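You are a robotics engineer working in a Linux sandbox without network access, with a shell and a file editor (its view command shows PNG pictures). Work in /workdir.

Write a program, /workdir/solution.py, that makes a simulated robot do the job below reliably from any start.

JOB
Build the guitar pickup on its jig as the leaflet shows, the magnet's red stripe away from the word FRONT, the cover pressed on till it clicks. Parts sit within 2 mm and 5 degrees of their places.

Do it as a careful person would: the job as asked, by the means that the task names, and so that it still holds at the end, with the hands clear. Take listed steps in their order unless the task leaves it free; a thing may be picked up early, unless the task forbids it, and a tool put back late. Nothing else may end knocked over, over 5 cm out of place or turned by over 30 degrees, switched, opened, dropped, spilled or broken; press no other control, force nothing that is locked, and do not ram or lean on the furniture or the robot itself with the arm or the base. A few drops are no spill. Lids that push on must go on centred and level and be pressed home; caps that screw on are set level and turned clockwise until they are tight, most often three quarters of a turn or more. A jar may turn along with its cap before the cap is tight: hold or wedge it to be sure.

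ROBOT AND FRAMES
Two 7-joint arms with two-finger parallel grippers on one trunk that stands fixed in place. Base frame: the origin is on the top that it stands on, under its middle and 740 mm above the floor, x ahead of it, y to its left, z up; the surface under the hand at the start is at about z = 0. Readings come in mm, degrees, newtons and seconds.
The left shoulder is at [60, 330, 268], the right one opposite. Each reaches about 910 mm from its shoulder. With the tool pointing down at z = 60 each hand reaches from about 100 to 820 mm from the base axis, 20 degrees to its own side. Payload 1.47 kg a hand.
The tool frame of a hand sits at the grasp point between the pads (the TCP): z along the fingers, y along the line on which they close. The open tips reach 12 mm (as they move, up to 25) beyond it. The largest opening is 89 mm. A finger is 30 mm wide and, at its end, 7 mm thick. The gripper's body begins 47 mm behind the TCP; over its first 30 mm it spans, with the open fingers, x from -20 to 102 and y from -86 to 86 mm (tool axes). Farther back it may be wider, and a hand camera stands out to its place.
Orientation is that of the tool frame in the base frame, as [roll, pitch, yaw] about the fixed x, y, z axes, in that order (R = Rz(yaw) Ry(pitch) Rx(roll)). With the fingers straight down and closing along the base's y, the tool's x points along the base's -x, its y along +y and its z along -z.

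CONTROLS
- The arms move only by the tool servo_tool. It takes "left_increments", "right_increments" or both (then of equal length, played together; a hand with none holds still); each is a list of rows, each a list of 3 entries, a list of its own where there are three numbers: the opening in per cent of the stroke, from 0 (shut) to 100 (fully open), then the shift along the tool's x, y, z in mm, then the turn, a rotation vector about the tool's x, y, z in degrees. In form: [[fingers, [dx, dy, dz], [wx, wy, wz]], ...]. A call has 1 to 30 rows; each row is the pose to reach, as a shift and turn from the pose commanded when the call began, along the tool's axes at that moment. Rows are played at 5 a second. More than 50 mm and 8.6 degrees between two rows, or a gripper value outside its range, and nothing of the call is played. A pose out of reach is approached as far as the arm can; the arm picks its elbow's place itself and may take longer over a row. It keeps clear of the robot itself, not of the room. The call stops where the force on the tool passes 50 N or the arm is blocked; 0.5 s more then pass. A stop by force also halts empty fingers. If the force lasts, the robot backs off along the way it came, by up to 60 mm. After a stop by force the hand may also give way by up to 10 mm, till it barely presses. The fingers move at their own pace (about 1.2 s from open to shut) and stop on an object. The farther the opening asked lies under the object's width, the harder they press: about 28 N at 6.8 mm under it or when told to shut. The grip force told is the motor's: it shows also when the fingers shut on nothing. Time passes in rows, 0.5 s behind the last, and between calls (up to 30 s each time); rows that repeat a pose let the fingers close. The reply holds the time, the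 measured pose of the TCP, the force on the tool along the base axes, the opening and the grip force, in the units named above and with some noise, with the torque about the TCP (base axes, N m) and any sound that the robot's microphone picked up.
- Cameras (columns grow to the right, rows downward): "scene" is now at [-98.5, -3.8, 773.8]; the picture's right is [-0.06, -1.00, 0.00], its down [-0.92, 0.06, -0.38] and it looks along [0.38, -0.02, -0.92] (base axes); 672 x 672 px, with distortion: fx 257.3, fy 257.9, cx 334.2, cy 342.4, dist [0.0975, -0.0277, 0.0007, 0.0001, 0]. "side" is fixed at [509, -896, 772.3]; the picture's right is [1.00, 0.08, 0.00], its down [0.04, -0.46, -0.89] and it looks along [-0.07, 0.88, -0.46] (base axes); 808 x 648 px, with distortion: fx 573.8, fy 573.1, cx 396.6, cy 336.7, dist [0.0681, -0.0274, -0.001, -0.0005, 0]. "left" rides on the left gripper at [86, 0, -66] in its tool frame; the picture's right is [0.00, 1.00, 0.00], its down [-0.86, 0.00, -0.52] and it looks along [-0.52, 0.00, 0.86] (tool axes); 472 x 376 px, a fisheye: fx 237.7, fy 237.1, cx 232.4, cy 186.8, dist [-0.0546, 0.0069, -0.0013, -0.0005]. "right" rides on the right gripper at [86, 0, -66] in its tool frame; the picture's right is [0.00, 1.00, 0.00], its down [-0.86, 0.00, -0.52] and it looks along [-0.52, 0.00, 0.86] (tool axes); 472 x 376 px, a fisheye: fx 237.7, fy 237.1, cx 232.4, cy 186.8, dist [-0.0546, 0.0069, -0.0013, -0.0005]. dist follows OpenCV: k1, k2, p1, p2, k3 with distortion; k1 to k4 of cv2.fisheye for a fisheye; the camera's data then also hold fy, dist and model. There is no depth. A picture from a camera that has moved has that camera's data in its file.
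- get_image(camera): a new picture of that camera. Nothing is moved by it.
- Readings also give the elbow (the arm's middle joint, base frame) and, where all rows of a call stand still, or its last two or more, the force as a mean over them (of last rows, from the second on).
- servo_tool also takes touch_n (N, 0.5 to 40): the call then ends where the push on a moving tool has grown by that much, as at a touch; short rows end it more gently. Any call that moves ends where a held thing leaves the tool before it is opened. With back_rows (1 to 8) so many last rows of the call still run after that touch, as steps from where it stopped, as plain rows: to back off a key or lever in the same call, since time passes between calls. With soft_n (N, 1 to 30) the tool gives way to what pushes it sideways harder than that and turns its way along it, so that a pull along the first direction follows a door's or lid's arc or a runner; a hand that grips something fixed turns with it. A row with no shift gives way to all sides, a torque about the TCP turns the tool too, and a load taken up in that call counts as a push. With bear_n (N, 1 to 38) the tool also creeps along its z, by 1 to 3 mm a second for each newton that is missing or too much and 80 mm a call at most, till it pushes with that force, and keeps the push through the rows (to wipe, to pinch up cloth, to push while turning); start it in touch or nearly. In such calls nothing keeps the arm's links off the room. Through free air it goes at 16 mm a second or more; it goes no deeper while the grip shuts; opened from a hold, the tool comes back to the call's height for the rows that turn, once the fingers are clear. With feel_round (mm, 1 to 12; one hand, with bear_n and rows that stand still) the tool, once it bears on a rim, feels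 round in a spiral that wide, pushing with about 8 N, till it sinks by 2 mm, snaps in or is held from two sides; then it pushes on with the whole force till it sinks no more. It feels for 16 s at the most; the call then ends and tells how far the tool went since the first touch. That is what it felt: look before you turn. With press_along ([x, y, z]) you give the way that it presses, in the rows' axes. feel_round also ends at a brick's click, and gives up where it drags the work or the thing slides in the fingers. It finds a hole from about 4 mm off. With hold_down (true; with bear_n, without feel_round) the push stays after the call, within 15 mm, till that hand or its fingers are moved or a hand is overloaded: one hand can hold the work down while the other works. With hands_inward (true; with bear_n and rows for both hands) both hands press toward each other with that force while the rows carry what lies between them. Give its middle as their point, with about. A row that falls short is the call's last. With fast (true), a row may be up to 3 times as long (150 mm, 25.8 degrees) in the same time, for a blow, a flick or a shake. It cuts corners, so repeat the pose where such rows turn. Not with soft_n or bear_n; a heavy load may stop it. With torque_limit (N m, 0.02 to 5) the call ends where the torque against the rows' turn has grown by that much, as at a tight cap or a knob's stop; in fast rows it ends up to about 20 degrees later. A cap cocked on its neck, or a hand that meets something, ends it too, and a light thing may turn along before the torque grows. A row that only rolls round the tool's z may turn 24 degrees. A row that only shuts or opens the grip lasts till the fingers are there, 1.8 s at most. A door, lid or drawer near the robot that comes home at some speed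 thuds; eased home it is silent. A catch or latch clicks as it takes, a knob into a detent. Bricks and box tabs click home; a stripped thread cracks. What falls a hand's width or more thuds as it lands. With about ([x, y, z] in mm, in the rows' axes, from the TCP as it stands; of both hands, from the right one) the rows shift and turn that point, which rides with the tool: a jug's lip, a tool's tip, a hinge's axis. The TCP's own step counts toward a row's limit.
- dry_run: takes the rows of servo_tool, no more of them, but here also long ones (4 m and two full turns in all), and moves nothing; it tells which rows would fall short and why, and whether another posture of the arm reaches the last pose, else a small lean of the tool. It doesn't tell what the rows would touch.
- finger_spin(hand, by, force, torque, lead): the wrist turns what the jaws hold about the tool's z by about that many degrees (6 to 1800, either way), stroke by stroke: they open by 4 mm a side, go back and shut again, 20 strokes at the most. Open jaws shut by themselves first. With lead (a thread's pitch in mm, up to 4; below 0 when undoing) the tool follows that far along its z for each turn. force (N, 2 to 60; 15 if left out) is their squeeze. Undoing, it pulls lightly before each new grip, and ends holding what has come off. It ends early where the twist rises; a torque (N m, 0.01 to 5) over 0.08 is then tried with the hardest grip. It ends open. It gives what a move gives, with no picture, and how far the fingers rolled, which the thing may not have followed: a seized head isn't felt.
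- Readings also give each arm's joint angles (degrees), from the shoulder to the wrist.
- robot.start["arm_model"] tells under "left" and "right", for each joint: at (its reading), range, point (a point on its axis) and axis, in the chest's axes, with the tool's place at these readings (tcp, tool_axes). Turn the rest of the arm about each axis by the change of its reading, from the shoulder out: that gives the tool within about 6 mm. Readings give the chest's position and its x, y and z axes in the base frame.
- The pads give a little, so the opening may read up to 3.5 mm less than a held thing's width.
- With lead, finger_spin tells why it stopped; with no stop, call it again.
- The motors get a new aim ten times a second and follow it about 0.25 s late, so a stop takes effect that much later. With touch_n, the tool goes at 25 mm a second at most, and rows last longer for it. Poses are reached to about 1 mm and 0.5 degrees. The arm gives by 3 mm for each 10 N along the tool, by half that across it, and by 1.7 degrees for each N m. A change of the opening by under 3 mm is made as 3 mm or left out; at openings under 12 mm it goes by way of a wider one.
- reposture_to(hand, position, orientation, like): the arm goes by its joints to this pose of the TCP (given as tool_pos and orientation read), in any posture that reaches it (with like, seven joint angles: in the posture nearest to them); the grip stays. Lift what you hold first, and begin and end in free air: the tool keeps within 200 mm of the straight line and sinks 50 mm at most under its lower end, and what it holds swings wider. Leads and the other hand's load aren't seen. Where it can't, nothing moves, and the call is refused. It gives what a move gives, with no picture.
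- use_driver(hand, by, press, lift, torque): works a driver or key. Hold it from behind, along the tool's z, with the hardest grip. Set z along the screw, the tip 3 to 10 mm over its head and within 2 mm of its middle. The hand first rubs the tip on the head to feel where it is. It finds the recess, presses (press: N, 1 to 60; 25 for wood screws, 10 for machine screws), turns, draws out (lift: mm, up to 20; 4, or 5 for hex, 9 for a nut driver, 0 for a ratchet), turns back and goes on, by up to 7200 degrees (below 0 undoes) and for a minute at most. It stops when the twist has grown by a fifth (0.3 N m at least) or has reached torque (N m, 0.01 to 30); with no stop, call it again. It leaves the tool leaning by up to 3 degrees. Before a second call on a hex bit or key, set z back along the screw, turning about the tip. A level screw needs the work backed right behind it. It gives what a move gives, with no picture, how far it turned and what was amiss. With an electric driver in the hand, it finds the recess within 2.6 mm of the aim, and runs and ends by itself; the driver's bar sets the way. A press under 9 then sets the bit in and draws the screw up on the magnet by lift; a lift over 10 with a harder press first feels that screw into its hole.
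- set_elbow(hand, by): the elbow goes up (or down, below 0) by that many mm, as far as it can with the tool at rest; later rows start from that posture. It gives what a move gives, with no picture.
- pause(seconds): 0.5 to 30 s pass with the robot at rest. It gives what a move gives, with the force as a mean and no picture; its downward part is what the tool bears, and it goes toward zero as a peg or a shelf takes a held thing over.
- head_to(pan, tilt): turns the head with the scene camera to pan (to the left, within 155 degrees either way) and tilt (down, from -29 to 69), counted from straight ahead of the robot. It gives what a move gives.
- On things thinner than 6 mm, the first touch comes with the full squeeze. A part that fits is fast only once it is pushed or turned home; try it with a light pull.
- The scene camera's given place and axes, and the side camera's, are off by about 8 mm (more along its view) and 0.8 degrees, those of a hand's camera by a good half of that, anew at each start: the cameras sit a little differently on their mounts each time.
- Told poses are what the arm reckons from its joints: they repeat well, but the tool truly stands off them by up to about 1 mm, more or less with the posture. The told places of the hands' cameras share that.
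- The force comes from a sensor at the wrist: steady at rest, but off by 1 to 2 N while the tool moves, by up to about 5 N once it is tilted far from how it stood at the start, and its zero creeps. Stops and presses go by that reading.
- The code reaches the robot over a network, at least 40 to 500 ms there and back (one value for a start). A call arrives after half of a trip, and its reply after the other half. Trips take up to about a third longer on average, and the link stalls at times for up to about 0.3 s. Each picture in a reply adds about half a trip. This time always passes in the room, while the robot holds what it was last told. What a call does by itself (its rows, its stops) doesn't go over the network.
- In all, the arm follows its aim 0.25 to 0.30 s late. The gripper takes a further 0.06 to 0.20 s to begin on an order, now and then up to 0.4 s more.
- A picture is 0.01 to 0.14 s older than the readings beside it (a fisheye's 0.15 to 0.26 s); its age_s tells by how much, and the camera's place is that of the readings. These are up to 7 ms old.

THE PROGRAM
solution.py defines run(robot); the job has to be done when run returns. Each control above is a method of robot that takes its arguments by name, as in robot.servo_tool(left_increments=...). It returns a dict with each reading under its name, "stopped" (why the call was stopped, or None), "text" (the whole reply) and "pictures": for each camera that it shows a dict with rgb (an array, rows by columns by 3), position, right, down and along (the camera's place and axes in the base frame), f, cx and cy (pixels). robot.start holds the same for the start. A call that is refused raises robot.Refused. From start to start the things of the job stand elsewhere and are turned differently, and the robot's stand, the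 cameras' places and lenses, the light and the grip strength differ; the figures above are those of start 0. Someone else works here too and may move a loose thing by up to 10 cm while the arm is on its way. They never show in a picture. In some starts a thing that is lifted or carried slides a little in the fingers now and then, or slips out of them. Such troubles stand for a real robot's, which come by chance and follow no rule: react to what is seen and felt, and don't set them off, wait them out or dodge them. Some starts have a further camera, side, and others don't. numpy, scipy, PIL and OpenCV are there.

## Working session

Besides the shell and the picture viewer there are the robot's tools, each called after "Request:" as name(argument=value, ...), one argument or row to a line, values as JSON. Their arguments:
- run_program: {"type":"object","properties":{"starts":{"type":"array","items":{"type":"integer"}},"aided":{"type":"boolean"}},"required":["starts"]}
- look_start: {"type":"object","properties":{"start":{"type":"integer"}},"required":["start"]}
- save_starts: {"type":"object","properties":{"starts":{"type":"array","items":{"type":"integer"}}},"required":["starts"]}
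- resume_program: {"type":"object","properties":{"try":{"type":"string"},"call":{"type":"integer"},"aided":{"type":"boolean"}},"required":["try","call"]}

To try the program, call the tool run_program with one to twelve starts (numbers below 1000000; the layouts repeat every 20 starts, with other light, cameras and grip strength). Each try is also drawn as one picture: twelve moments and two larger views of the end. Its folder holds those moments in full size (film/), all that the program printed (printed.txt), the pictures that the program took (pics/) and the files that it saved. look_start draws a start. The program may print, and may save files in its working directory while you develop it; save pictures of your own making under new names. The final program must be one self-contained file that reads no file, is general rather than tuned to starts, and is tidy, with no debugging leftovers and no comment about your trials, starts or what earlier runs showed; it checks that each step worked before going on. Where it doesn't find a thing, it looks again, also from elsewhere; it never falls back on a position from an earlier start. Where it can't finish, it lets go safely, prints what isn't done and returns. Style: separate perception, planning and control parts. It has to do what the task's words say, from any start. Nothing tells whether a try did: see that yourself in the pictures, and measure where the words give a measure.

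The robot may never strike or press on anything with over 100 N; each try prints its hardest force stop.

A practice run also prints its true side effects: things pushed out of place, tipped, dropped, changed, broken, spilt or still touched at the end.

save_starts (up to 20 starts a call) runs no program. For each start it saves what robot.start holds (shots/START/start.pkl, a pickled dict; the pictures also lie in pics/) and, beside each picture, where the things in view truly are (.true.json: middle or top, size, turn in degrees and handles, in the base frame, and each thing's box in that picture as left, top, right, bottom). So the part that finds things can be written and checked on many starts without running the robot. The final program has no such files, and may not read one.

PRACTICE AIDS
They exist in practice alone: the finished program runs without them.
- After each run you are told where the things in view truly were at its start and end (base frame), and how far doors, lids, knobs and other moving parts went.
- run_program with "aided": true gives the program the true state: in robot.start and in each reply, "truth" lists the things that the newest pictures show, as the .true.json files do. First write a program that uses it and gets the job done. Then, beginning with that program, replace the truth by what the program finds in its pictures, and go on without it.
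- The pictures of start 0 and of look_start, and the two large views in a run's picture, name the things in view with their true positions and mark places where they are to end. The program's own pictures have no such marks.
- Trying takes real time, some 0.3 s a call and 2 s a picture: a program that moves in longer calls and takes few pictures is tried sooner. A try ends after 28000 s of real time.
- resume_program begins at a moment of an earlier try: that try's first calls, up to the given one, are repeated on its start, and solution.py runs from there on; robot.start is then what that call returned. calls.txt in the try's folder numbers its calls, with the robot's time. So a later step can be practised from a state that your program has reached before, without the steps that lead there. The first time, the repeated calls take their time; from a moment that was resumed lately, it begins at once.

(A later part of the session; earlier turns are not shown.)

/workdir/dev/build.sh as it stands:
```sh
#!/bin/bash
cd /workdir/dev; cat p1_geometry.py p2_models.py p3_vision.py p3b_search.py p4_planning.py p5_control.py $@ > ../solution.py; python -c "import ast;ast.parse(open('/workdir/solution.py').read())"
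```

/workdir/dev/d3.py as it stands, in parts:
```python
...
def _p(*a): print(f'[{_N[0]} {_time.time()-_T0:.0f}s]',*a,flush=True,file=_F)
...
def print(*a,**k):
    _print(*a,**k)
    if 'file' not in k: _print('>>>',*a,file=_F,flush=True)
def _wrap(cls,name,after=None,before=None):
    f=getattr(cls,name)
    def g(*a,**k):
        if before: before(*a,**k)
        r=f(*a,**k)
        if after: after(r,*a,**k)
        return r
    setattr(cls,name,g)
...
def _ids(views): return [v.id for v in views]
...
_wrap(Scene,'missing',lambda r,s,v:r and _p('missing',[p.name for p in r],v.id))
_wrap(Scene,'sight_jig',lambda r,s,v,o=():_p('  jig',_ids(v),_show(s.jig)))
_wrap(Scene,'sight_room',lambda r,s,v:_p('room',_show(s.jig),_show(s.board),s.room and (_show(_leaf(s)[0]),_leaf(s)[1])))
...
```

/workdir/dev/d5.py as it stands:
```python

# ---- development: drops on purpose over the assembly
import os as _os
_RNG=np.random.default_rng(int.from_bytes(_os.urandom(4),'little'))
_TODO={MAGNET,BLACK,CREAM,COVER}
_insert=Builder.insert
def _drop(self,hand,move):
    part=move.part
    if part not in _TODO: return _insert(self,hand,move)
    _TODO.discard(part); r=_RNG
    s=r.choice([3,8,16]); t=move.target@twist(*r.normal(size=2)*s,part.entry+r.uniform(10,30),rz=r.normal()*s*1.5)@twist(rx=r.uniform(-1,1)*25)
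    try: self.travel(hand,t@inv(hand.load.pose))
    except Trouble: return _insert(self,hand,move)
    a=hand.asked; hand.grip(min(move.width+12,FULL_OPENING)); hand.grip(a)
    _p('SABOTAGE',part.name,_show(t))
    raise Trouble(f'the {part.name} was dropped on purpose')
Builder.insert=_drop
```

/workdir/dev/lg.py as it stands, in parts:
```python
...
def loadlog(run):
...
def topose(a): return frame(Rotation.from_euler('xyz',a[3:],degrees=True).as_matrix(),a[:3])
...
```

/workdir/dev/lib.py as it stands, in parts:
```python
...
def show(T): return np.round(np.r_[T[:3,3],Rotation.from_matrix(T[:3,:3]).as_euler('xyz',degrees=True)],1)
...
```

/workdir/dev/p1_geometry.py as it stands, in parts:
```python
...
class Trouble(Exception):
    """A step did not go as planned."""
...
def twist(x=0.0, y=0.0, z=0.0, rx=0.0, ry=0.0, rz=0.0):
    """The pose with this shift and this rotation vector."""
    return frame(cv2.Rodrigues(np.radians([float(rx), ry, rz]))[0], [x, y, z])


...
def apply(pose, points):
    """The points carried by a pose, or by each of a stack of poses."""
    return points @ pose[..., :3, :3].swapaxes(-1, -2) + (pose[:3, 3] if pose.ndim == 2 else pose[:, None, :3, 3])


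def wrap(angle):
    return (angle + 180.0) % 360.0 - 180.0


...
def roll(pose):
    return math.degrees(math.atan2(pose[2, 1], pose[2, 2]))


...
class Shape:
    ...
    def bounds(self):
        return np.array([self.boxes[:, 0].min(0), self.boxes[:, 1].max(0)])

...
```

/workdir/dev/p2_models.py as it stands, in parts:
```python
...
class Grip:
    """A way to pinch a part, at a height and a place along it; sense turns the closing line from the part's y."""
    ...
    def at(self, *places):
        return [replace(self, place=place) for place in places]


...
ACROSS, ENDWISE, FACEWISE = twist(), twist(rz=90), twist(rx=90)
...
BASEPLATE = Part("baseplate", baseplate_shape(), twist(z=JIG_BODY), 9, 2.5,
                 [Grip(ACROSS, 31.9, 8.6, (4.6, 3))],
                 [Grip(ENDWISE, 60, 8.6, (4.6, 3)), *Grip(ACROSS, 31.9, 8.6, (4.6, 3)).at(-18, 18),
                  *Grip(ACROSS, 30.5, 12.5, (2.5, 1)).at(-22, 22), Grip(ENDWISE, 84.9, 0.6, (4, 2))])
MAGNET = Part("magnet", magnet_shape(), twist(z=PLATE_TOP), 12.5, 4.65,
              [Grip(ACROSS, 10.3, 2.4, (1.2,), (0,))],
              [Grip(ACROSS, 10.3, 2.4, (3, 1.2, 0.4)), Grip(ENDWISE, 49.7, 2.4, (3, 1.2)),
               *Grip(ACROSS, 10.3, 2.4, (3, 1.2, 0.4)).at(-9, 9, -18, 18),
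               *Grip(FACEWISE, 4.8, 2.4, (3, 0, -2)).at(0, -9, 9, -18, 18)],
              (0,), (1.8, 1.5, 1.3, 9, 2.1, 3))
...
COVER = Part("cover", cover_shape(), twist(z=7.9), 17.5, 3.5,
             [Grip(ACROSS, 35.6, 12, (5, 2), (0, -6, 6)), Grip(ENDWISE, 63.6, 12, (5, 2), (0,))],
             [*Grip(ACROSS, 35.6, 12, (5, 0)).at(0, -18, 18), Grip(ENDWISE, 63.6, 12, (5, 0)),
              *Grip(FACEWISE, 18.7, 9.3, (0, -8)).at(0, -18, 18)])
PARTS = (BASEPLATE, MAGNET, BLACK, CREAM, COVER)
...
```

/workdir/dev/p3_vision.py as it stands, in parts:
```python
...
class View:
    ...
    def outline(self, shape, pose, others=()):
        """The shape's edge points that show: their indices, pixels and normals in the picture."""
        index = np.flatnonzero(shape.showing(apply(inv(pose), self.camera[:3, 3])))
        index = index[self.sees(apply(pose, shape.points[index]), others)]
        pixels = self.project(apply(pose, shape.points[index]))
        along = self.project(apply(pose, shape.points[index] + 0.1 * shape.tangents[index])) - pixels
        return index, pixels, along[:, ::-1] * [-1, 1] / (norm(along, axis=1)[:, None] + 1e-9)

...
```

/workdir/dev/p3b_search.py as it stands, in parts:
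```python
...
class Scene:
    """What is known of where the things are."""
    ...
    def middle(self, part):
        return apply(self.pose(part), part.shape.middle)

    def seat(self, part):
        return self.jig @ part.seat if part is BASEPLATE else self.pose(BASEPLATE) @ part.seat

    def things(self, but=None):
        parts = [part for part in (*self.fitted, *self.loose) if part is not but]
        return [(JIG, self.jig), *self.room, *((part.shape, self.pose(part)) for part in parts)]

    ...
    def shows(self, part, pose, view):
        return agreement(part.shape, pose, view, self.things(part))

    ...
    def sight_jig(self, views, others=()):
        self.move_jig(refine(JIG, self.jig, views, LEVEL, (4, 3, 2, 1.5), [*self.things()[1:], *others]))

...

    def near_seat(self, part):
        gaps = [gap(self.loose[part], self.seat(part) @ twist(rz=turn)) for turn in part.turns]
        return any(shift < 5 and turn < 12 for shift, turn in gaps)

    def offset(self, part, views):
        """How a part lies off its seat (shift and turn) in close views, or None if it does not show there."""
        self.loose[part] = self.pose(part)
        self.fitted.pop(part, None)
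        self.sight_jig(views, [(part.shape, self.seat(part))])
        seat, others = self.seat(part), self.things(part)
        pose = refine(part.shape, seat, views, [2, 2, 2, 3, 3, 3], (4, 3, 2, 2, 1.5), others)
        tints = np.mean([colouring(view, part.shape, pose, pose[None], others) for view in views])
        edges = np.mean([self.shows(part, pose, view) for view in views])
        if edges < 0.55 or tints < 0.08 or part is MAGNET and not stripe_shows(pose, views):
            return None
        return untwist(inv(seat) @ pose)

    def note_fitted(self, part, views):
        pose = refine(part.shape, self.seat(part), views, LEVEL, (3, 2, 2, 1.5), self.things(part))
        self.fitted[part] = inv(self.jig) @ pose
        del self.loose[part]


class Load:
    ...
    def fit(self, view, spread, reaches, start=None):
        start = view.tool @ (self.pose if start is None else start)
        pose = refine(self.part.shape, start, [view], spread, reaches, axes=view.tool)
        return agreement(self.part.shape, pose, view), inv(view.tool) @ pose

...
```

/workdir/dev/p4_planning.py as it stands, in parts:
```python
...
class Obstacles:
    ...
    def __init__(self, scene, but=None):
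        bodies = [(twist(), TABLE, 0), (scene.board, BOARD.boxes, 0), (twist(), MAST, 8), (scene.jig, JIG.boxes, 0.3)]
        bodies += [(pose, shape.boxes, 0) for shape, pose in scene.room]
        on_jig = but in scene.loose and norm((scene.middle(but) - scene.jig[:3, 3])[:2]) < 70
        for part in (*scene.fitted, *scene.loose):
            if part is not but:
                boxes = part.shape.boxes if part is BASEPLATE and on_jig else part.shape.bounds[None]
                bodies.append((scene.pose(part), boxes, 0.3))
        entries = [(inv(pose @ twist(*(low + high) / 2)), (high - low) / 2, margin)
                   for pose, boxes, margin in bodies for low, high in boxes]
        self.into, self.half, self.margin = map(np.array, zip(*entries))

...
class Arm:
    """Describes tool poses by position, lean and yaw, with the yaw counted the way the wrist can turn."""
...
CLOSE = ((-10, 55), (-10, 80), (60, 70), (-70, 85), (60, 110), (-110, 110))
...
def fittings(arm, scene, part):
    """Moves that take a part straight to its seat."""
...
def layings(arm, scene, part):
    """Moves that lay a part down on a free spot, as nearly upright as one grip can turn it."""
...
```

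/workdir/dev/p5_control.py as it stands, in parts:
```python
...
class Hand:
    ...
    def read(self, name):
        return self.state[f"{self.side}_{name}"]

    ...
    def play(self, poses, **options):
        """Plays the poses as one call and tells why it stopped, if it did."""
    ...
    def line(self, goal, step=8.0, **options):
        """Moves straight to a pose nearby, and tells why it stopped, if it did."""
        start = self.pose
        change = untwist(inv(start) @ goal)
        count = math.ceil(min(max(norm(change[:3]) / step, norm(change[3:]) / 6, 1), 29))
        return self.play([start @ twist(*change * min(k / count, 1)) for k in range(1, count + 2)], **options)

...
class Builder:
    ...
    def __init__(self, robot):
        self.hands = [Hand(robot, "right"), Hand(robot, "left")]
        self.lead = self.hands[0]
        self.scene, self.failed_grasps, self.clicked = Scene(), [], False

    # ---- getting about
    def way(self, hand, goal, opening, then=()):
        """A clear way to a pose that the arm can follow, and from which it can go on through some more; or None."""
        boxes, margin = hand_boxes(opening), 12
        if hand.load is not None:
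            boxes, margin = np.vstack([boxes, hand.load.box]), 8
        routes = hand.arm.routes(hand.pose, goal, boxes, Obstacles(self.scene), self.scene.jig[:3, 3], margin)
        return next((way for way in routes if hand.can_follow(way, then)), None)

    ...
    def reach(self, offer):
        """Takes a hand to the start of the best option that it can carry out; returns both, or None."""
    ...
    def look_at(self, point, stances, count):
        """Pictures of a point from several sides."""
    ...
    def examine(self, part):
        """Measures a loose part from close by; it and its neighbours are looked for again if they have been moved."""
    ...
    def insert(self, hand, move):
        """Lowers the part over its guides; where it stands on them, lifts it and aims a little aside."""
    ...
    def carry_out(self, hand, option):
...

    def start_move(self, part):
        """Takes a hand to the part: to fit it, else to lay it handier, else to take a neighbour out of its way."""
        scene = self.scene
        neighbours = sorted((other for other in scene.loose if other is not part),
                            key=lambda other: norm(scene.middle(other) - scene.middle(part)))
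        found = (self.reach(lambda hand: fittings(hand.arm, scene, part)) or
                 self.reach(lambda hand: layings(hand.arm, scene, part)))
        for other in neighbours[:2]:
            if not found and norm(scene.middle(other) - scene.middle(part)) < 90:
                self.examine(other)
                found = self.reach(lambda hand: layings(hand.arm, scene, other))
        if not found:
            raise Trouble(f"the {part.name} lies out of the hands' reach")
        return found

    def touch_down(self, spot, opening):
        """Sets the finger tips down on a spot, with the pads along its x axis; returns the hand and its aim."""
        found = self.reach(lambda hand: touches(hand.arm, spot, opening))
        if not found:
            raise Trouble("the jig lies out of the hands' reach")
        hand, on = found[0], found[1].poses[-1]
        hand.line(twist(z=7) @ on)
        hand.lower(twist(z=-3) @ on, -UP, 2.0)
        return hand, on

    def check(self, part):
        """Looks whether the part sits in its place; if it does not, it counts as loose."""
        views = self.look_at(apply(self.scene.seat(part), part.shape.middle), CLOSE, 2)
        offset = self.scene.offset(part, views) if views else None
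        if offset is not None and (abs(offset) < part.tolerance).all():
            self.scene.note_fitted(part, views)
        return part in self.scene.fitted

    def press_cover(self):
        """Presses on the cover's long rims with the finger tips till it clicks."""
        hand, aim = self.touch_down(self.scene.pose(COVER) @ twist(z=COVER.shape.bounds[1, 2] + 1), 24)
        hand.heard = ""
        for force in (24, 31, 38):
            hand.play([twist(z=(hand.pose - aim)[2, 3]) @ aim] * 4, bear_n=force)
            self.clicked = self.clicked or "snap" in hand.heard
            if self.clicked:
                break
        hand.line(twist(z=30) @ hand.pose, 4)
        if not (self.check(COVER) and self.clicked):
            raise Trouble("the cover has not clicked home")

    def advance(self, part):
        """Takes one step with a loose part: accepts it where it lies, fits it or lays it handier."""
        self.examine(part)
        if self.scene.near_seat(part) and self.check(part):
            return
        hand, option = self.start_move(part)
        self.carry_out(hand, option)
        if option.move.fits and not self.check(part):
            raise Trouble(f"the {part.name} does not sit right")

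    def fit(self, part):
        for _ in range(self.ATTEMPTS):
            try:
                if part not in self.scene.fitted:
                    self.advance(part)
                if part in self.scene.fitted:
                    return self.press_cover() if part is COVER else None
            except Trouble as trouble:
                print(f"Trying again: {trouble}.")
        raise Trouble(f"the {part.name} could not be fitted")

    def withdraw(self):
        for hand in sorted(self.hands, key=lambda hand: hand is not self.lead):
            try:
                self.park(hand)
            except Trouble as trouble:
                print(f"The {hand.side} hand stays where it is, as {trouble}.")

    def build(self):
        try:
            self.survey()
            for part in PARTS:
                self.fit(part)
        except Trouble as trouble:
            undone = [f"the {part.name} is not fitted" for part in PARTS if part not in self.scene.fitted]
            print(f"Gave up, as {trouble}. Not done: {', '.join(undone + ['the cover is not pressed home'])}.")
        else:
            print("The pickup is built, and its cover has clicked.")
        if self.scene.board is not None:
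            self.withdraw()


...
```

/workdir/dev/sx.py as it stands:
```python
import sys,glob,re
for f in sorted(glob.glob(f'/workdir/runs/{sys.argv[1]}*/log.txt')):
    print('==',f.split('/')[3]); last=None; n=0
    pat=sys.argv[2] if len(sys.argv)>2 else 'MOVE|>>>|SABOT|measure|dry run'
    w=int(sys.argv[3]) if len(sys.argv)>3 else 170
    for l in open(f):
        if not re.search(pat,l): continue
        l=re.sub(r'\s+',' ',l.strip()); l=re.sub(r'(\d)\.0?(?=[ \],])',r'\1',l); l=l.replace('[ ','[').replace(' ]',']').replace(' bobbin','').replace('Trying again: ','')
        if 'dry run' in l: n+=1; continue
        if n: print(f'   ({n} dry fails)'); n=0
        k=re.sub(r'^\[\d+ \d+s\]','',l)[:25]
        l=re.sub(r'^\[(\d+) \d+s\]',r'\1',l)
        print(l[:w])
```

```bash
cd /workdir/dev; export OMP_NUM_THREADS=1 OPENBLAS_NUM_THREADS=1; python - <<'E'
s=open('p3b_search.py').read()
s=s.replace('''    def near_seat(self, part):''','''    def on_jig(self, part):
        return part in self.loose and norm((self.middle(part) - self.jig[:3, 3])[:2]) < 70

    def audit(self, views):
        """Counts a fitted part that ought to show in close views but does not as loose again, and those after it."""
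        lost = False
        for part in list(self.fitted):
            pose, others = self.pose(part), self.things(part)
            clear = [view for view in views
                     if len(view.outline(part.shape, pose, others)[0]) > 0.6 * len(view.outline(part.shape, pose)[0])]
            lost = lost or bool(clear) and max(self.shows(part, pose, view) for view in views) < 0.42
            if lost:
                self.loosen(part)

    def loosen(self, part):
        self.loose[part] = self.pose(part)
        self.fitted.pop(part, None)

    def square(self, part):
        """Takes a part that is rolled a little as lying level, which is how the jaws will turn it."""
        centre, lean = twist(*part.shape.middle), wrap(4 * roll(self.loose[part])) / 4
        if abs(lean) < 25:
            self.loose[part] = self.loose[part] @ centre @ twist(rx=-lean) @ inv(centre)

    def near_seat(self, part):''')
s=s.replace('''        self.loose[part] = self.pose(part)
        self.fitted.pop(part, None)
        self.sight_jig(''','''        self.loosen(part)
        self.sight_jig(''')
open('p3b_search.py','w').write(s)
s=open('p4_planning.py').read()
s=s.replace('''        on_jig = but in scene.loose and norm((scene.middle(but) - scene.jig[:3, 3])[:2]) < 70
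''','')
s=s.replace("if part is BASEPLATE and on_jig else","if part is BASEPLATE and scene.on_jig(but) else")
open('p4_planning.py','w').write(s)
s=open('p2_models.py').read()
s=s.replace("*Grip(ACROSS, 10.3, 2.4, (3, 1.2, 0.4)).at(-9, 9, -18, 18),","*Grip(ACROSS, 10.3, 2.4, (3, 1.2, 0.4)).at(-9, 9, -16, 16, -22, 22),")
open('p2_models.py','w').write(s)
E
cat > t16.py <<'E'
exec(open('/workdir/dev/lg.py').read())
V,S=loadlog('031_start21')
S.fitted={BASEPLATE:S.fitted[BASEPLATE]}
arms=[Arm([60,-330]),Arm([60,330])]
for a in ([294.7,-21.2,39.3,18.5,-5.3,-82.],[294.6,-21.1,39.8,16.,-4.,-82.7],[294.6,-21.,39.8,9.1,-4.3,-82.1]):
  for sq in (0,1):
    S.loose[MAGNET]=topose(np.array(a))
    if sq: S.square(MAGNET)
    t=time.time()
    o=sorted(layings(arms[0],S,MAGNET))
    print(sq,show(S.loose[MAGNET]),len(o),round(time.time()-t,1),[(round(x.cost),show(x.move.tool),x.opening) for x in o[:1]])
E
python t16.py
```

```text
0 [294.7 -21.2  39.3  18.5  -5.3 -82. ] 40 1.6 [(101, array([ 29.6,   0. ,  28.2, 180. ,  10. , 180. ]), 18.3)]
1 [294.  -21.3  39.2   0.   -5.3 -82. ] 90 1.7 [(94, array([ 34. ,   0. ,  26.5, 180. ,   0. , 180. ]), 18.3)]
0 [294.6 -21.1  39.8  16.   -4.  -82.7] 40 1.6 [(92, array([ 34. ,   0. ,  26.5, 180. ,   0. , 180. ]), 18.3)]
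1 [294.  -21.2  39.7   0.   -4.  -82.7] 90 1.8 [(92, array([ 34. ,   0. ,  26.5, 180. ,   0. , 180. ]), 18.3)]
0 [294.6 -21.   39.8   9.1  -4.3 -82.1] 50 1.7 [(89, array([ 34. ,   0. ,  26.5, 180. ,   0. , 180. ]), 18.3)]
1 [294.2 -21.1  39.8  -0.   -4.3 -82.1] 90 1.8 [(94, array([ 28. ,   0. ,  27.3, 180. ,   0. , 180. ]), 18.3)]
```

```bash
cd /workdir/dev; export OMP_NUM_THREADS=1 OPENBLAS_NUM_THREADS=1; python - <<'E'
s=open('p5_control.py').read()
a=s.index('    def start_move(self, part):'); b=s.index('    def touch_down(')
s=s[:a]+'''    def start_laying(self, part):
        """Takes a hand to a part in order to lay it on a free spot; returns the hand and its option, or None."""
        found = self.reach(lambda hand: layings(hand.arm, self.scene, part))
        if not found and self.scene.square(part):
            found = self.reach(lambda hand: layings(hand.arm, self.scene, part))
        return found

    def start_move(self, part):
        """Takes a hand to the part: to fit it, else to lay it handier, else to take a neighbour out of its way."""
        scene, found = self.scene, None
        distance = {other: norm(scene.middle(other) - scene.middle(part)) for other in scene.loose if other is not part}
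        in_the_way = sorted(filter(scene.on_jig, distance), key=lambda other: -scene.middle(other)[2])
        if not in_the_way:
            found = self.reach(lambda hand: fittings(hand.arm, scene, part)) or self.start_laying(part)
        for other in in_the_way or sorted((other for other in distance if distance[other] < 90), key=distance.get):
            if not found:
                self.examine(other)
                found = self.start_laying(other)
        if not found:
            raise Trouble(f"the {part.name} lies out of the hands' reach")
        return found

'''+s[b:]
a=s.index('    def check(self, part):'); b=s.index('    def withdraw(')
s=s[:a]+'''    def check(self, part):
        """Looks whether the part sits in its place; if it does not, it counts as loose."""
        views = self.look_at(apply(self.scene.seat(part), part.shape.middle), CLOSE, 2)
        offset = self.scene.offset(part, views) if views else None
        if offset is not None and (abs(offset) < part.tolerance).all():
            self.scene.note_fitted(part, views)
        return part in self.scene.fitted

    def inspect(self):
        """After something has fallen on the jig or been taken off it, looks whether the rest is still in place."""
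        fitted = len(self.scene.fitted)
        if self.disturbed and fitted:
            self.scene.audit(self.look_at(apply(self.scene.seat(MAGNET), MAGNET.shape.middle), CLOSE, 2))
        self.disturbed = False
        if len(self.scene.fitted) < fitted:
            raise Trouble("a part that was fitted is out of its place")

    def press_cover(self):
        """Presses on the cover's long rims with the finger tips till it clicks."""
        hand, aim = self.touch_down(self.scene.pose(COVER) @ twist(z=COVER.shape.bounds[1, 2] + 1), 24)
        hand.heard = ""
        for force in (24, 31, 38):
            hand.play([twist(z=(hand.pose - aim)[2, 3]) @ aim] * 4, bear_n=force)
            self.clicked = "snap" in hand.heard
            if self.clicked:
                break
        hand.line(twist(z=30) @ hand.pose, 4)
        if not (self.check(COVER) and self.clicked):
            raise Trouble("the cover is not home")

    def advance(self, part):
        """Takes one step with a loose part: accepts it where it lies, fits it or lays it handier."""
        self.examine(part)
        self.inspect()
        if self.scene.near_seat(part) and self.check(part):
            return
        if self.clicked:
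            raise Trouble(f"the cover has clicked, but the {part.name} does not show in its place")
        hand, option = self.start_move(part)
        self.disturbed = self.scene.on_jig(option.move.part)
        self.carry_out(hand, option)
        if option.move.fits and not self.check(part):
            raise Trouble(f"the {part.name} does not sit right")

    def assemble(self):
        attempts = dict.fromkeys(PARTS, self.ATTEMPTS)
        while self.undone():
            part = next((part for part in PARTS if part not in self.scene.fitted), COVER)
            if not attempts[part]:
                raise Trouble(f"the {part.name} could not be fitted")
            attempts[part] -= 1
            try:
                if part in self.scene.fitted:
                    self.press_cover()
                else:
                    self.advance(part)
            except Trouble as trouble:
                self.disturbed = True
                print(f"Trying again: {trouble}.")

    def undone(self):
        loose = [f"the {part.name} is not fitted" for part in PARTS if part not in self.scene.fitted]
        return loose + ["the cover is not pressed home"] * (not self.clicked)

'''+s[b:]
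s=s.replace('''            for part in PARTS:
                self.fit(part)
        except Trouble as trouble:
            undone = [f"the {part.name} is not fitted" for part in PARTS if part not in self.scene.fitted]
            print(f"Gave up, as {trouble}. Not done: {', '.join(undone + ['the cover is not pressed home'])}.")
''','''            self.assemble()
        except Trouble as trouble:
            print(f"Gave up, as {trouble}. Not done: {', '.join(self.undone())}.")
''')
s=s.replace('''        self.scene, self.failed_grasps, self.clicked = Scene(), [], False
''','''        self.scene, self.failed_grasps = Scene(), []
        self.disturbed = self.clicked = False
''')
open('p5_control.py','w').write(s)
s=open('p3b_search.py').read()
s=s.replace('''        """Takes a part that is rolled a little as lying level, which is how the jaws will turn it."""
        centre, lean = twist(*part.shape.middle), wrap(4 * roll(self.loose[part])) / 4
        if abs(lean) < 25:
            self.loose[part] = self.loose[part] @ centre @ twist(rx=-lean) @ inv(centre)
''','''        """Takes a part that is rolled a little as lying level, as level jaws will turn it; tells whether it did."""
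        centre, lean = twist(*part.shape.middle), wrap(4 * roll(self.loose[part])) / 4
        if 3 < abs(lean) < 25:
            self.loose[part] = self.loose[part] @ centre @ twist(rx=-lean) @ inv(centre)
        return 3 < abs(lean) < 25
''')
open('p3b_search.py','w').write(s)
s=open('d3.py').read()
s=s.replace("_wrap(Scene,'sight_jig'","_wrap(Scene,'audit',lambda r,s,v:_p('audit',_ids(v),[p.name for p in s.fitted],[(p.name[:3],[round(s.shows(p,s.pose(p),w),2) for w in v]) for p in PARTS if p in s.fitted or s.on_jig(p)]))\n_wrap(Scene,'sight_jig'")
open('d3.py','w').write(s)
E
./build.sh d3.py d5.py; python -c "import sys; sys.path.insert(0,'/workdir'); import solution"; rm -f log.txt
```

```text
(no output)
```

Request:
run_program(
  starts=[21,26,29,35,32,23],
  aided=true,
)

```text
start 21: the program ran to its end; ended at 1056 s after 625 calls; force stops 0; side effects: none; picture: runs/032_start21/film.png
truly, at the start (base frame, mm): pickup baseplate middle [192.0, 174.0, 16.0], turned 98.0 degrees; bar magnet middle [340.0, 130.0, 20.0], turned 90.0 degrees; black coil bobbin middle [403.0, -154.0, 15.0], turned -109.0 degrees; cream coil bobbin middle [200.0, -123.0, 15.0], turned 101.0 degrees; pickup cover middle [311.0, -155.0, 19.0], turned 93.0 degrees; guitar pickup leaflet middle [581.0, 59.0, 133.0], turned -85.0 degrees; pickup jig middle [295.0, -10.0, 22.0], turned -90.0 degrees; pickup work board middle [295.0, -10.0, 9.0], turned -90.0 degrees; yellow pedal lead middle [314.0, -473.0, 4.0]; yellow patch plug middle [205.0, -452.0, 7.0], turned -90.0 degrees; blue pedal lead middle [314.0, 453.0, 4.0]
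truly, at the end (base frame, mm): pickup baseplate middle [295.0, -10.0, 38.0], turned 90.0 degrees; bar magnet middle [294.0, -9.0, 39.0], turned -90.0 degrees; black coil bobbin middle [286.0, -10.0, 47.0], turned -90.0 degrees; cream coil bobbin middle [302.0, -10.0, 47.0], turned -90.0 degrees; pickup cover middle [295.0, -10.0, 45.0], turned -89.0 degrees; blue pedal lead middle [314.0, 453.0, 4.0]; yellow pedal lead middle [314.0, -473.0, 4.0]; blue patch plug middle [205.0, 432.0, 7.0], turned -90.0 degrees; yellow patch plug middle [205.0, -452.0, 7.0], turned -90.0 degrees; blue patch plug middle [205.0, 474.0, 7.0], turned -90.0 degrees; yellow patch plug middle [205.0, -494.0, 7.0], turned -90.0 degrees; red pedal lead middle [314.0, 537.0, 4.0]; red patch plug middle [205.0, 516.0, 7.0], turned -90.0 degrees; green patch plug middle [205.0, -536.0, 7.0], turned -90.0 degrees; green pedal lead middle [314.0, -557.0, 4.0]; red patch plug middle [205.0, 558.0, 7.0], turned -90.0 degrees
Trying again: the magnet was dropped on purpose.
Trying again: the black bobbin was dropped on purpose.
Trying again: the cream bobbin was dropped on purpose.
Trying again: the cover was dropped on purpose.
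The pickup is built, and its cover has clicked.

start 26: the program ran to its end; ended at 1021 s after 629 calls; force stops 0; side effects: none; picture: runs/032_start26/film.png
truly, at the start (base frame, mm): pickup baseplate middle [257.0, 217.0, 20.0], turned 145.0 degrees; bar magnet middle [340.0, 180.0, 20.0], turned 90.0 degrees; black coil bobbin middle [445.0, 166.0, 6.0], turned 53.0 degrees; cream coil bobbin middle [170.0, -75.0, 11.0], turned -147.0 degrees; pickup cover middle [281.0, -130.0, 19.0], turned -29.0 degrees; guitar pickup leaflet middle [607.0, -14.0, 133.0], turned -88.0 degrees; pickup jig middle [295.0, 40.0, 22.0], turned -90.0 degrees; pickup work board middle [295.0, 40.0, 9.0], turned -90.0 degrees; blue pedal lead middle [314.0, 503.0, 4.0]; blue patch plug middle [205.0, 482.0, 7.0], turned -90.0 degrees; drum pad set volume knob middle [811.0, -220.0, 84.0], turned to 0.0 degrees (shut 0.0, open 270.0); blue patch plug middle [205.0, 524.0, 7.0], turned -90.0 degrees; yellow pedal lead middle [314.0, -423.0, 4.0]; red pedal lead middle [314.0, 587.0, 4.0]
truly, at the end (base frame, mm): pickup baseplate middle [295.0, 40.0, 38.0], turned -90.0 degrees; bar magnet middle [295.0, 40.0, 39.0], turned -90.0 degrees; black coil bobbin middle [287.0, 40.0, 47.0], turned 90.0 degrees; cream coil bobbin middle [303.0, 40.0, 47.0], turned -90.0 degrees; pickup cover middle [295.0, 40.0, 45.0], turned -90.0 degrees; yellow pedal lead middle [314.0, -423.0, 4.0]; yellow patch plug middle [205.0, -402.0, 7.0], turned -90.0 degrees; yellow patch plug middle [205.0, -444.0, 7.0], turned -90.0 degrees; green pedal lead middle [314.0, -507.0, 4.0]; blue pedal lead middle [314.0, 503.0, 4.0]; blue patch plug middle [205.0, 482.0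, 7.0], turned -90.0 degrees; green patch plug middle [205.0, -486.0, 7.0], turned -90.0 degrees; blue patch plug middle [205.0, 524.0, 7.0], turned -90.0 degrees; green patch plug middle [205.0, -528.0, 7.0], turned -90.0 degrees; red patch plug middle [205.0, 566.0, 7.0], turned -90.0 degrees; red pedal lead middle [314.0, 587.0, 4.0]
truly, parts that move: drum pad set volume knob turns from 0 (shut) to 270 (open) degrees: 0 at the start, 0 to 0 on the way, 0 at the end
Trying again: the magnet was dropped on purpose.
Trying again: the black bobbin was dropped on purpose.
Trying again: the cream bobbin was dropped on purpose.
Trying again: the cover was dropped on purpose.
The pickup is built, and its cover has clicked.

start 29: the program ran to its end; ended at 1225 s after 796 calls; force stops 0; side effects: none; picture: runs/032_start29/film.png
truly, at the start (base frame, mm): pickup baseplate middle [156.0, 56.0, 16.0], turned -129.0 degrees; bar magnet middle [340.0, 230.0, 20.0], turned 90.0 degrees; black coil bobbin middle [438.0, 0.0, 6.0], turned -96.0 degrees; cream coil bobbin middle [313.0, -136.0, 6.0], turned 24.0 degrees; pickup cover middle [283.0, -37.0, 19.0], turned 16.0 degrees; guitar pickup leaflet middle [586.0, 68.0, 133.0], turned -93.0 degrees; pickup jig middle [295.0, 90.0, 22.0], turned -90.0 degrees; pickup work board middle [295.0, 90.0, 9.0], turned -90.0 degrees; yellow pedal lead middle [314.0, -373.0, 4.0]; yellow patch plug middle [205.0, -352.0, 7.0], turned -90.0 degrees
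truly, at the end (base frame, mm): pickup baseplate middle [295.0, 90.0, 38.0], turned 90.0 degrees; bar magnet middle [295.0, 90.0, 39.0], turned -90.0 degrees; black coil bobbin middle [287.0, 90.0, 47.0], turned -90.0 degrees; cream coil bobbin middle [303.0, 90.0, 47.0], turned -90.0 degrees; pickup cover middle [295.0, 90.0, 45.0], turned -90.0 degrees; green pedal lead middle [314.0, -457.0, 4.0]; yellow pedal lead middle [314.0, -373.0, 4.0]; green patch plug middle [205.0, -436.0, 7.0], turned -90.0 degrees; yellow patch plug middle [205.0, -394.0, 7.0], turned -90.0 degrees; green patch plug middle [205.0, -478.0, 7.0], turned -90.0 degrees; yellow patch plug middle [205.0, -352.0, 7.0], turned -90.0 degrees; blue patch plug middle [205.0, 532.0, 7.0], turned -90.0 degrees; blue pedal lead middle [314.0, 553.0, 4.0]; blue patch plug middle [205.0, 574.0, 7.0], turned -90.0 degrees; red patch plug middle [205.0, 616.0, 7.0], turned -90.0 degrees; red pedal lead middle [314.0, 637.0, 4.0]
truly, parts that move: drum pad set volume knob turns from 0 (shut) to 270 (open) degrees: 0 at the start, 0 to 0 on the way, 0 at the end
Trying again: the magnet was dropped on purpose.
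Trying again: the magnet has been moved.
Trying again: the black bobbin was dropped on purpose.
Trying again: the black bobbin lies out of the hands' reach.
Trying again: the black bobbin lies out of the hands' reach.
Trying again: the black bobbin lies out of the hands' reach.
Trying again: the black bobbin lies out of the hands' reach.
Trying again: the black bobbin lies out of the hands' reach.
Trying again: the cream bobbin was dropped on purpose.
Trying again: the cover was dropped on purpose.
The pickup is built, and its cover has clicked.

start 35: the program ran to its end; ended at 1319 s after 720 calls; force stops 0; side effects: none; picture: runs/032_start35/film.png
truly, at the start (base frame, mm): pickup baseplate middle [161.0, 25.0, 16.0], turned -33.0 degrees; bar magnet middle [340.0, 130.0, 20.0], turned 90.0 degrees; black coil bobbin middle [456.0, -62.0, 6.0], turned -176.0 degrees; cream coil bobbin middle [209.0, -82.0, 15.0], turned 106.0 degrees; pickup cover middle [305.0, -188.0, 19.0], turned 26.0 degrees; pickup jig middle [295.0, -10.0, 22.0], turned -90.0 degrees; guitar pickup leaflet middle [605.0, -37.0, 133.0], turned -92.0 degrees; pickup work board middle [295.0, -10.0, 9.0], turned -90.0 degrees; yellow pedal lead middle [314.0, -473.0, 4.0]; yellow patch plug middle [205.0, -452.0, 7.0], turned -90.0 degrees; blue pedal lead middle [314.0, 453.0, 4.0]; blue patch plug middle [205.0, 432.0, 7.0], turned -90.0 degrees
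truly, at the end (base frame, mm): pickup baseplate middle [295.0, -10.0, 38.0], turned -90.0 degrees; bar magnet middle [295.0, -10.0, 39.0], turned -90.0 degrees; black coil bobbin middle [287.0, -10.0, 47.0], turned 90.0 degrees; cream coil bobbin middle [303.0, -10.0, 47.0], turned 90.0 degrees; pickup cover middle [295.0, -10.0, 45.0], turned -90.0 degrees; blue pedal lead middle [314.0, 453.0, 4.0]; yellow pedal lead middle [314.0, -473.0, 4.0]; blue patch plug middle [205.0, 432.0, 7.0], turned -90.0 degrees; yellow patch plug middle [205.0, -452.0, 7.0], turned -90.0 degrees; blue patch plug middle [205.0, 474.0, 7.0], turned -90.0 degrees; yellow patch plug middle [205.0, -494.0, 7.0], turned -90.0 degrees; red pedal lead middle [314.0, 537.0, 4.0]; red patch plug middle [205.0, 516.0, 7.0], turned -90.0 degrees; green patch plug middle [205.0, -536.0, 7.0], turned -90.0 degrees; green pedal lead middle [314.0, -557.0, 4.0]; red patch plug middle [205.0, 558.0, 7.0], turned -90.0 degrees
truly, parts that move: drum pad set volume knob turns from 0 (shut) to 270 (open) degrees: 0 at the start, 0 to 0 on the way, 0 at the end
Trying again: the magnet has slipped.
Trying again: the left hand did not get through (stopped in row 10 (left hand): the held thing left the tool; the commanded pose is now the measured one).
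Trying again: the black bobbin was dropped on purpose.
Trying again: the cream bobbin was dropped on purpose.
Trying again: the cover was dropped on purpose.
The pickup is built, and its cover has clicked.

start 32: the program ran to its end; ended at 1228 s after 769 calls; force stops 0; side effects: none; picture: runs/032_start32/film.png
truly, at the start (base frame, mm): pickup baseplate middle [111.0, -11.0, 11.0], turned -91.0 degrees; bar magnet middle [290.0, 180.0, 20.0], turned 90.0 degrees; black coil bobbin middle [383.0, -37.0, 6.0], turned -67.0 degrees; cream coil bobbin middle [118.0, -150.0, 6.0], turned -110.0 degrees; pickup cover middle [248.0, -112.0, 19.0], turned -43.0 degrees; guitar pickup leaflet middle [525.0, 130.0, 133.0], turned -92.0 degrees; pickup jig middle [245.0, 40.0, 22.0], turned -90.0 degrees; pickup work board middle [245.0, 40.0, 9.0], turned -90.0 degrees; yellow pedal lead middle [264.0, -423.0, 4.0]; yellow patch plug middle [155.0, -402.0, 7.0], turned -90.0 degrees; drum pad set volume knob middle [761.0, -220.0, 84.0], turned to 0.0 degrees (shut 0.0, open 270.0); green pedal lead middle [264.0, -507.0, 4.0]; yellow patch plug middle [155.0, -444.0, 7.0], turned -90.0 degrees; drum pad set power switch middle [756.0, -370.0, 90.0], turned to -0.0 degrees (shut 0.0, open 36.0)
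truly, at the end (base frame, mm): pickup baseplate middle [245.0, 40.0, 38.0], turned -90.0 degrees; bar magnet middle [245.0, 40.0, 39.0], turned -90.0 degrees; black coil bobbin middle [237.0, 41.0, 47.0], turned 90.0 degrees; cream coil bobbin middle [253.0, 40.0, 47.0], turned 90.0 degrees; pickup cover middle [245.0, 40.0, 45.0], turned -90.0 degrees; yellow pedal lead middle [264.0, -423.0, 4.0]; blue pedal lead middle [264.0, 503.0, 4.0]; green pedal lead middle [264.0, -507.0, 4.0]; yellow patch plug middle [155.0, -402.0, 7.0], turned -90.0 degrees; yellow patch plug middle [155.0, -444.0, 7.0], turned -90.0 degrees; blue patch plug middle [155.0, 482.0, 7.0], turned -90.0 degrees; green patch plug middle [155.0, -486.0, 7.0], turned -90.0 degrees; blue patch plug middle [155.0, 524.0, 7.0], turned -90.0 degrees; green patch plug middle [155.0, -528.0, 7.0], turned -90.0 degrees; red pedal lead middle [264.0, 587.0, 4.0]; red patch plug middle [155.0, 566.0, 7.0], turned -90.0 degrees
truly, parts that move: drum pad set volume knob turns from 0 (shut) to 270 (open) degrees: 0 at the start, 0 to 0 on the way, 0 at the end; drum pad set power switch turns from 0 (shut) to 36 (open) degrees: -0 at the start, -0 to -0 on the way, -0 at the end
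Trying again: there is no clear way for the left hand.
Trying again: the magnet was dropped on purpose.
Trying again: the black bobbin has slipped.
Trying again: the cream bobbin was dropped on purpose.
Trying again: the cream bobbin did not come up.
Trying again: the cover was dropped on purpose.
The pickup is built, and its cover has clicked.

start 23: the program ran to its end; ended at 1756 s after 1782 calls; force stops 0; side effects: none; picture: runs/032_start23/film.png
truly, at the start (base frame, mm): pickup baseplate middle [189.0, 96.0, 16.0], turned -2.0 degrees; bar magnet middle [340.0, 230.0, 20.0], turned 90.0 degrees; black coil bobbin middle [378.0, 230.0, 15.0], turned 110.0 degrees; cream coil bobbin middle [259.0, -127.0, 12.0], turned 23.0 degrees; pickup cover middle [297.0, -28.0, 19.0], turned 45.0 degrees; guitar pickup leaflet middle [576.0, 51.0, 133.0], turned -81.0 degrees; blue pedal lead middle [314.0, 553.0, 4.0]; pickup jig middle [295.0, 90.0, 22.0], turned -90.0 degrees; pickup work board middle [295.0, 90.0, 9.0], turned -90.0 degrees; blue patch plug middle [205.0, 532.0, 7.0], turned -90.0 degrees; red pedal lead middle [314.0, 637.0, 4.0]; blue patch plug middle [205.0, 574.0, 7.0], turned -90.0 degrees; red patch plug middle [205.0, 616.0, 7.0], turned -90.0 degrees
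truly, at the end (base frame, mm): pickup baseplate middle [295.0, 90.0, 38.0], turned -90.0 degrees; bar magnet middle [295.0, 90.0, 39.0], turned -90.0 degrees; black coil bobbin middle [287.0, 90.0, 47.0], turned 90.0 degrees; cream coil bobbin middle [303.0, 90.0, 47.0], turned -90.0 degrees; pickup cover middle [295.0, 90.0, 45.0], turned -90.0 degrees; green pedal lead middle [314.0, -457.0, 4.0]; yellow pedal lead middle [314.0, -373.0, 4.0]; green patch plug middle [205.0, -436.0, 7.0], turned -90.0 degrees; yellow patch plug middle [205.0, -394.0, 7.0], turned -90.0 degrees; green patch plug middle [205.0, -478.0, 7.0], turned -90.0 degrees; yellow patch plug middle [205.0, -352.0, 7.0], turned -90.0 degrees; blue patch plug middle [205.0, 532.0, 7.0], turned -90.0 degrees; blue pedal lead middle [314.0, 553.0, 4.0]; blue patch plug middle [205.0, 574.0, 7.0], turned -90.0 degrees; red patch plug middle [205.0, 616.0, 7.0], turned -90.0 degrees; red pedal lead middle [314.0, 637.0, 4.0]
Trying again: the magnet was dropped on purpose.
Trying again: the black bobbin was dropped on purpose.
Trying again: the black bobbin did not come up.
Trying again: the cream bobbin was dropped on purpose.
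Trying again: the cover was dropped on purpose.
The pickup is built, and its cover has clicked.
```

```bash
cd /workdir/dev; python sx.py 032_start29 "MOVE|>>>|SABOT|measure|dry run|audit" 175 | sed -n 3,40p; python sx.py 032_start32 "MOVE|>>>|SABOT|dry run|release" 175 | head -12;  python sx.py 032_start23 "MOVE|>>>|SABOT|dry run" 175 | head -40
```

```text
69 MOVE left baseplate fit [6 0 29.2 180 0 0] 39.9 cost 15 at [156.8 60.3 34.8 173.1 -5.6 51.2] to [294.5 89.5 27 0 0 -89.9]
106 measure magnet True [21, 22] [339.4 229.5 16.9 -0 0 90.7] [1, 1] true [340, 230, 20] y90 t0
111 MOVE left magnet fit [0 0 26.5 180 0 0] 18.3 cost 7 at [339.4 229.5 43.4 180 0 90.7] to [294.4 89.7 36.3 -0 0 -89.4]
124 SABOTAGE magnet [295.6 93.1 66.5 0.1 0 -85.3]
>>> the magnet was dropped on purpose.
133 measure magnet False [25, 26] [295.1 92.8 67.4 -0.1 -0.2 -85] [0.22, 0.41] true [296, 93, 41] y-90 t4
145 measure magnet True [29, 30] [295.3 92.2 38.2 4.9 3.3 -89.7] [0.81, 0.98] true [296, 93, 41] y-90 t4
151 audit [31, 32] ['baseplate'] [('bas', [0.81, 0.83]), ('mag', [0.93, 0.63])]
162 MOVE right magnet LAY [-2 0 29.9 180 30 180] 15.3 cost 119 at [292.7 92.5 68.1 174.5 26.5 87.6] to [280.9 241.8 8.9 -0 -0 121]
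190 measure magnet True [37, 38] [281.6 242.6 8.9 -0 -0 120.6] [0.97, 0.98] true [282, 243, 12] y120 t0
196 audit [39, 40] ['baseplate'] [('bas', [0.85, 0.83])]
201 MOVE right magnet fit [0 0 26.5 180 0 180] 18.3 cost 26 at [281.6 242.6 35.4 -180 0 -59.4] to [294.4 89.6 36.3 -0 0 -89.5]
>>> the magnet has been moved.
210 measure magnet False [42, 43] [281.6 242.6 8.9 -0 -0 120.6] [0, 0] true [225, 251, 12] y119 t0
   (4 dry fails)
228 measure magnet True [46, 47] [224.6 250.1 8.9 -0 -0 118.5] [0.75, 0.92] true [225, 251, 12] y119 t0
234 audit [48, 49] ['baseplate'] [('bas', [0.89, 0.86])]
239 MOVE right magnet fit [0 0 26.5 180 0 180] 18.3 cost 51 at [224.6 250.1 35.4 -180 0 -61.5] to [294.4 89.6 36.3 -0 0 -89.5]
277 measure black True [55, 56] [437.7 0.4 0 0 0 -95.9] [0.75, 0.6] true [438, 0, 6] y-96 t0
281 MOVE right black fit [0 0 24.2 180 0 -90] 66 cost 9 at [437.7 0.4 24.2 180 0 174.1] to [286.2 89.8 41.2 0 0 90]
294 SABOTAGE black [283.7 95.4 62.6 12.4 -0 96.9]
>>> the black was dropped on purpose.
303 measure black True [59, 60] [265.7 94 34.1 -90 -0 -85.7] [0.81, 0.67] true [272, 95, 34] y94 t90
309 audit [61, 62] ['baseplate', 'magnet'] [('bas', [0.64, 0.72]), ('mag', [0.8, 0.8]), ('bla', [0.73, 0.87])]
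>>> the black lies out of the hands' reach.
315 measure black True [63, 64] [265.4 93.9 34.1 90 -0.1 94.3] [0.71, 0.93] true [272, 95, 34] y94 t90
321 audit [65, 66] ['baseplate', 'magnet'] [('bas', [0.78, 0.66]), ('mag', [0.95, 0.85]), ('bla', [0.65, 0.76])]
>>> the black lies out of the hands' reach.
327 measure black False [67, 68] [265.4 93.9 34.1 90 -0.1 94.3] [0.27, 0.78] true [272, 95, 34] y94 t90
339 measure black True [71, 72] [265.6 94.3 34.3 90 0.4 94.6] [0.59, 0.74] true [272, 95, 34] y94 t90
345 audit [73, 74] ['baseplate', 'magnet'] [('bas', [0.71, 0.81]), ('mag', [0.95, 0.88]), ('bla', [0.79, 0.73])]
>>> the black lies out of the hands' reach.
351 measure black True [75, 76] [265.7 94.2 34.2 90 0.3 94.4] [0.68, 0.7] true [272, 95, 34] y94 t90
357 audit [77, 78] ['baseplate', 'magnet'] [('bas', [0.52, 0.7]), ('mag', [0.82, 0.96]), ('bla', [0.73, 0.88])]
>>> the black lies out of the hands' reach.
363 measure black True [79, 80] [265.4 93.9 34.3 -90 -0.6 -85.4] [0.59, 0.74] true [272, 95, 34] y94 t90
369 audit [81, 82] ['baseplate', 'magnet'] [('bas', [0.37, 0.77]), ('mag', [0.72, 0.63]), ('bla', [0.62, 0.91])]
>>> the black lies out of the hands' reach.
== 032_start32
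97 MOVE left baseplate LAY [-3.6 0 28.8 180 10 180] 39.9 cost 66 at [78 -75.7 28.9 -180 10 -90.7] to [206.2 175.7 9 0 -0 90]
114 release [78.3 -72.3 0.2 0.2 -0 89.3] 32 26.9
>>> there is no clear way for the left hand.
132 MOVE left baseplate LAY [1.9 0 31.5 180 20 0] 39.9 cost 94 at [78.1 -74.9 31.5 -180 20 -90.5] to [206.2 175.7 9 -0 0 -90]
150 release [206.3 175.3 12 0 0.1 -90] 31.6 27.3
165 MOVE right baseplate fit [0 0 29.2 180 0 0] 39.9 cost 8 at [206 174.5 38.2 -180 -0 90.2] to [245.2 40.5 27 0 0 89.9]
188 release [245.8 40.1 26.3 -0 0.4 89.9] 31.6 28.0
211 MOVE left magnet fit [0 0 26.5 180 0 0] 18.3 cost 14 at [290.4 180.8 43.4 180 0 90.3] to [245.5 41 36.3 -0 0 -90.1]
224 SABOTAGE magnet [270.7 18.4 78 3.8 0 -96.9]
224 release [270.2 18.5 77.3 4.1 0.1 -97.1] 2.3 0.0
>>> the magnet was dropped on purpose.
== 032_start23
74 MOVE right baseplate fit [0 0 30.8 180 0 0] 39.9 cost 17 at [186.5 95.8 35.8 -179.7 7.6 178.4] to [295.5 89.9 27 0 0 89.7]
118 MOVE left magnet fit [0 0 26.5 180 0 0] 18.3 cost 2 at [339.5 230 44.6 176.9 0.2 91] to [295.2 89.9 36.3 -0 -0 -90.4]
132 SABOTAGE magnet [277.8 96.2 60.5 17.3 -0 -66.9]
>>> the magnet was dropped on purpose.
152 MOVE left magnet LAY [34 0 27.3 180 0 0] 18.3 cost 102 at [258.5 51.9 54.2 -180 0 -96.6] to [283.6 220.7 8.9 0 0 -89.6]
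195 MOVE left magnet fit [0 0 26.5 180 0 0] 18.3 cost 24 at [283.7 219.8 35.4 180 -0 -90.5] to [295.2 89.9 36.3 -0 -0 -90.4]
237 MOVE left black fit [0 0 24.2 180 0 -90] 66 cost 0 at [378.6 230 33.2 180 0 21.1] to [287.6 90.2 41.2 0 -0 90.6]
250 SABOTAGE black [288.9 89.5 67.8 -23.2 -0 94.9]
>>> the black was dropped on purpose.
   (57 dry fails)
357 MOVE right black LAY [0 14 22.1 -180 -70 -90] 66 cost 115 at [264.3 88.3 57.9 175.4 -10.7 178.1] to [223.5 215.4 11 15 0 -118.6]
>>> the black did not come up.
385 MOVE right black LAY [-0 -19.7 19.9 180 -80 90] 66 cost 135 at [258.3 94.7 53.8 -179.9 10 -179.4] to [224.3 215 12.2 -25 -0 61.4]
   (1016 dry fails)
1446 MOVE left black fit [0 0 24.2 180 0 90] 66 cost 39 at [225.8 214.9 33.2 -180 -0 -27.7] to [287.6 90.2 41.2 -0 0 -89.4]
1493 MOVE left cream fit [-0 -8 26.2 180 0 90] 66 cost 39 at [256.4 -129.2 34 -170.3 22 -63.8] to [303.5 90.5 41.2 0 -0 90.7]
1506 SABOTAGE cream [303.6 94.6 75.5 23.5 -0 72.1]
>>> the cream was dropped on purpose.
1539 MOVE left cream LAY [0 20.8 16.2 180 50 90] 66 cost 106 at [387 78.3 37.6 179.6 -40 -171.6] to [284.4 217.7 12.2 25 0 -88.5]
1574 MOVE right cream fit [-0 -5 24.2 180 0 -90] 66 cost 11 at [279.8 217.1 33.2 180 0 -179.1] to [303.5 90.5 41.2 0 -0 90.7]
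1618 MOVE right cover fit [0 0 31.9 180 0 180] 43.6 cost 0 at [297.2 -28.3 40.9 -180 0 45] to [295.3 89.8 34.9 -0 0 -90.4]
1631 SABOTAGE cover [292.6 87.5 79.9 -2.5 0 -90.1]
>>> the cover was dropped on purpose.
1663 MOVE right cover LAY [-0 -7.1 -7.5 0 -20 -90] 71.6 cost 120 at [207.1 61.3 35.2 -180 20 -36.4] to [241.2 -33.4 31.4 -107 -0 90.4]
1696 MOVE right cover LAY [0 15.5 14.7 180 80 90] 71.6 cost 88 at [233.1 -32 42.3 -179.7 -10 0.7] to [256.6 -53.7 20.3 40 0 -89.6]
1726 MOVE right cover fit [0 0 31.9 180 0 0] 43.6 cost 0 at [261 -53.3 40.9 180 -0 90.8] to [295.3 89.8 34.9 0 -0 89.6]
>>> The pickup is built, and its cover has clicked.
```

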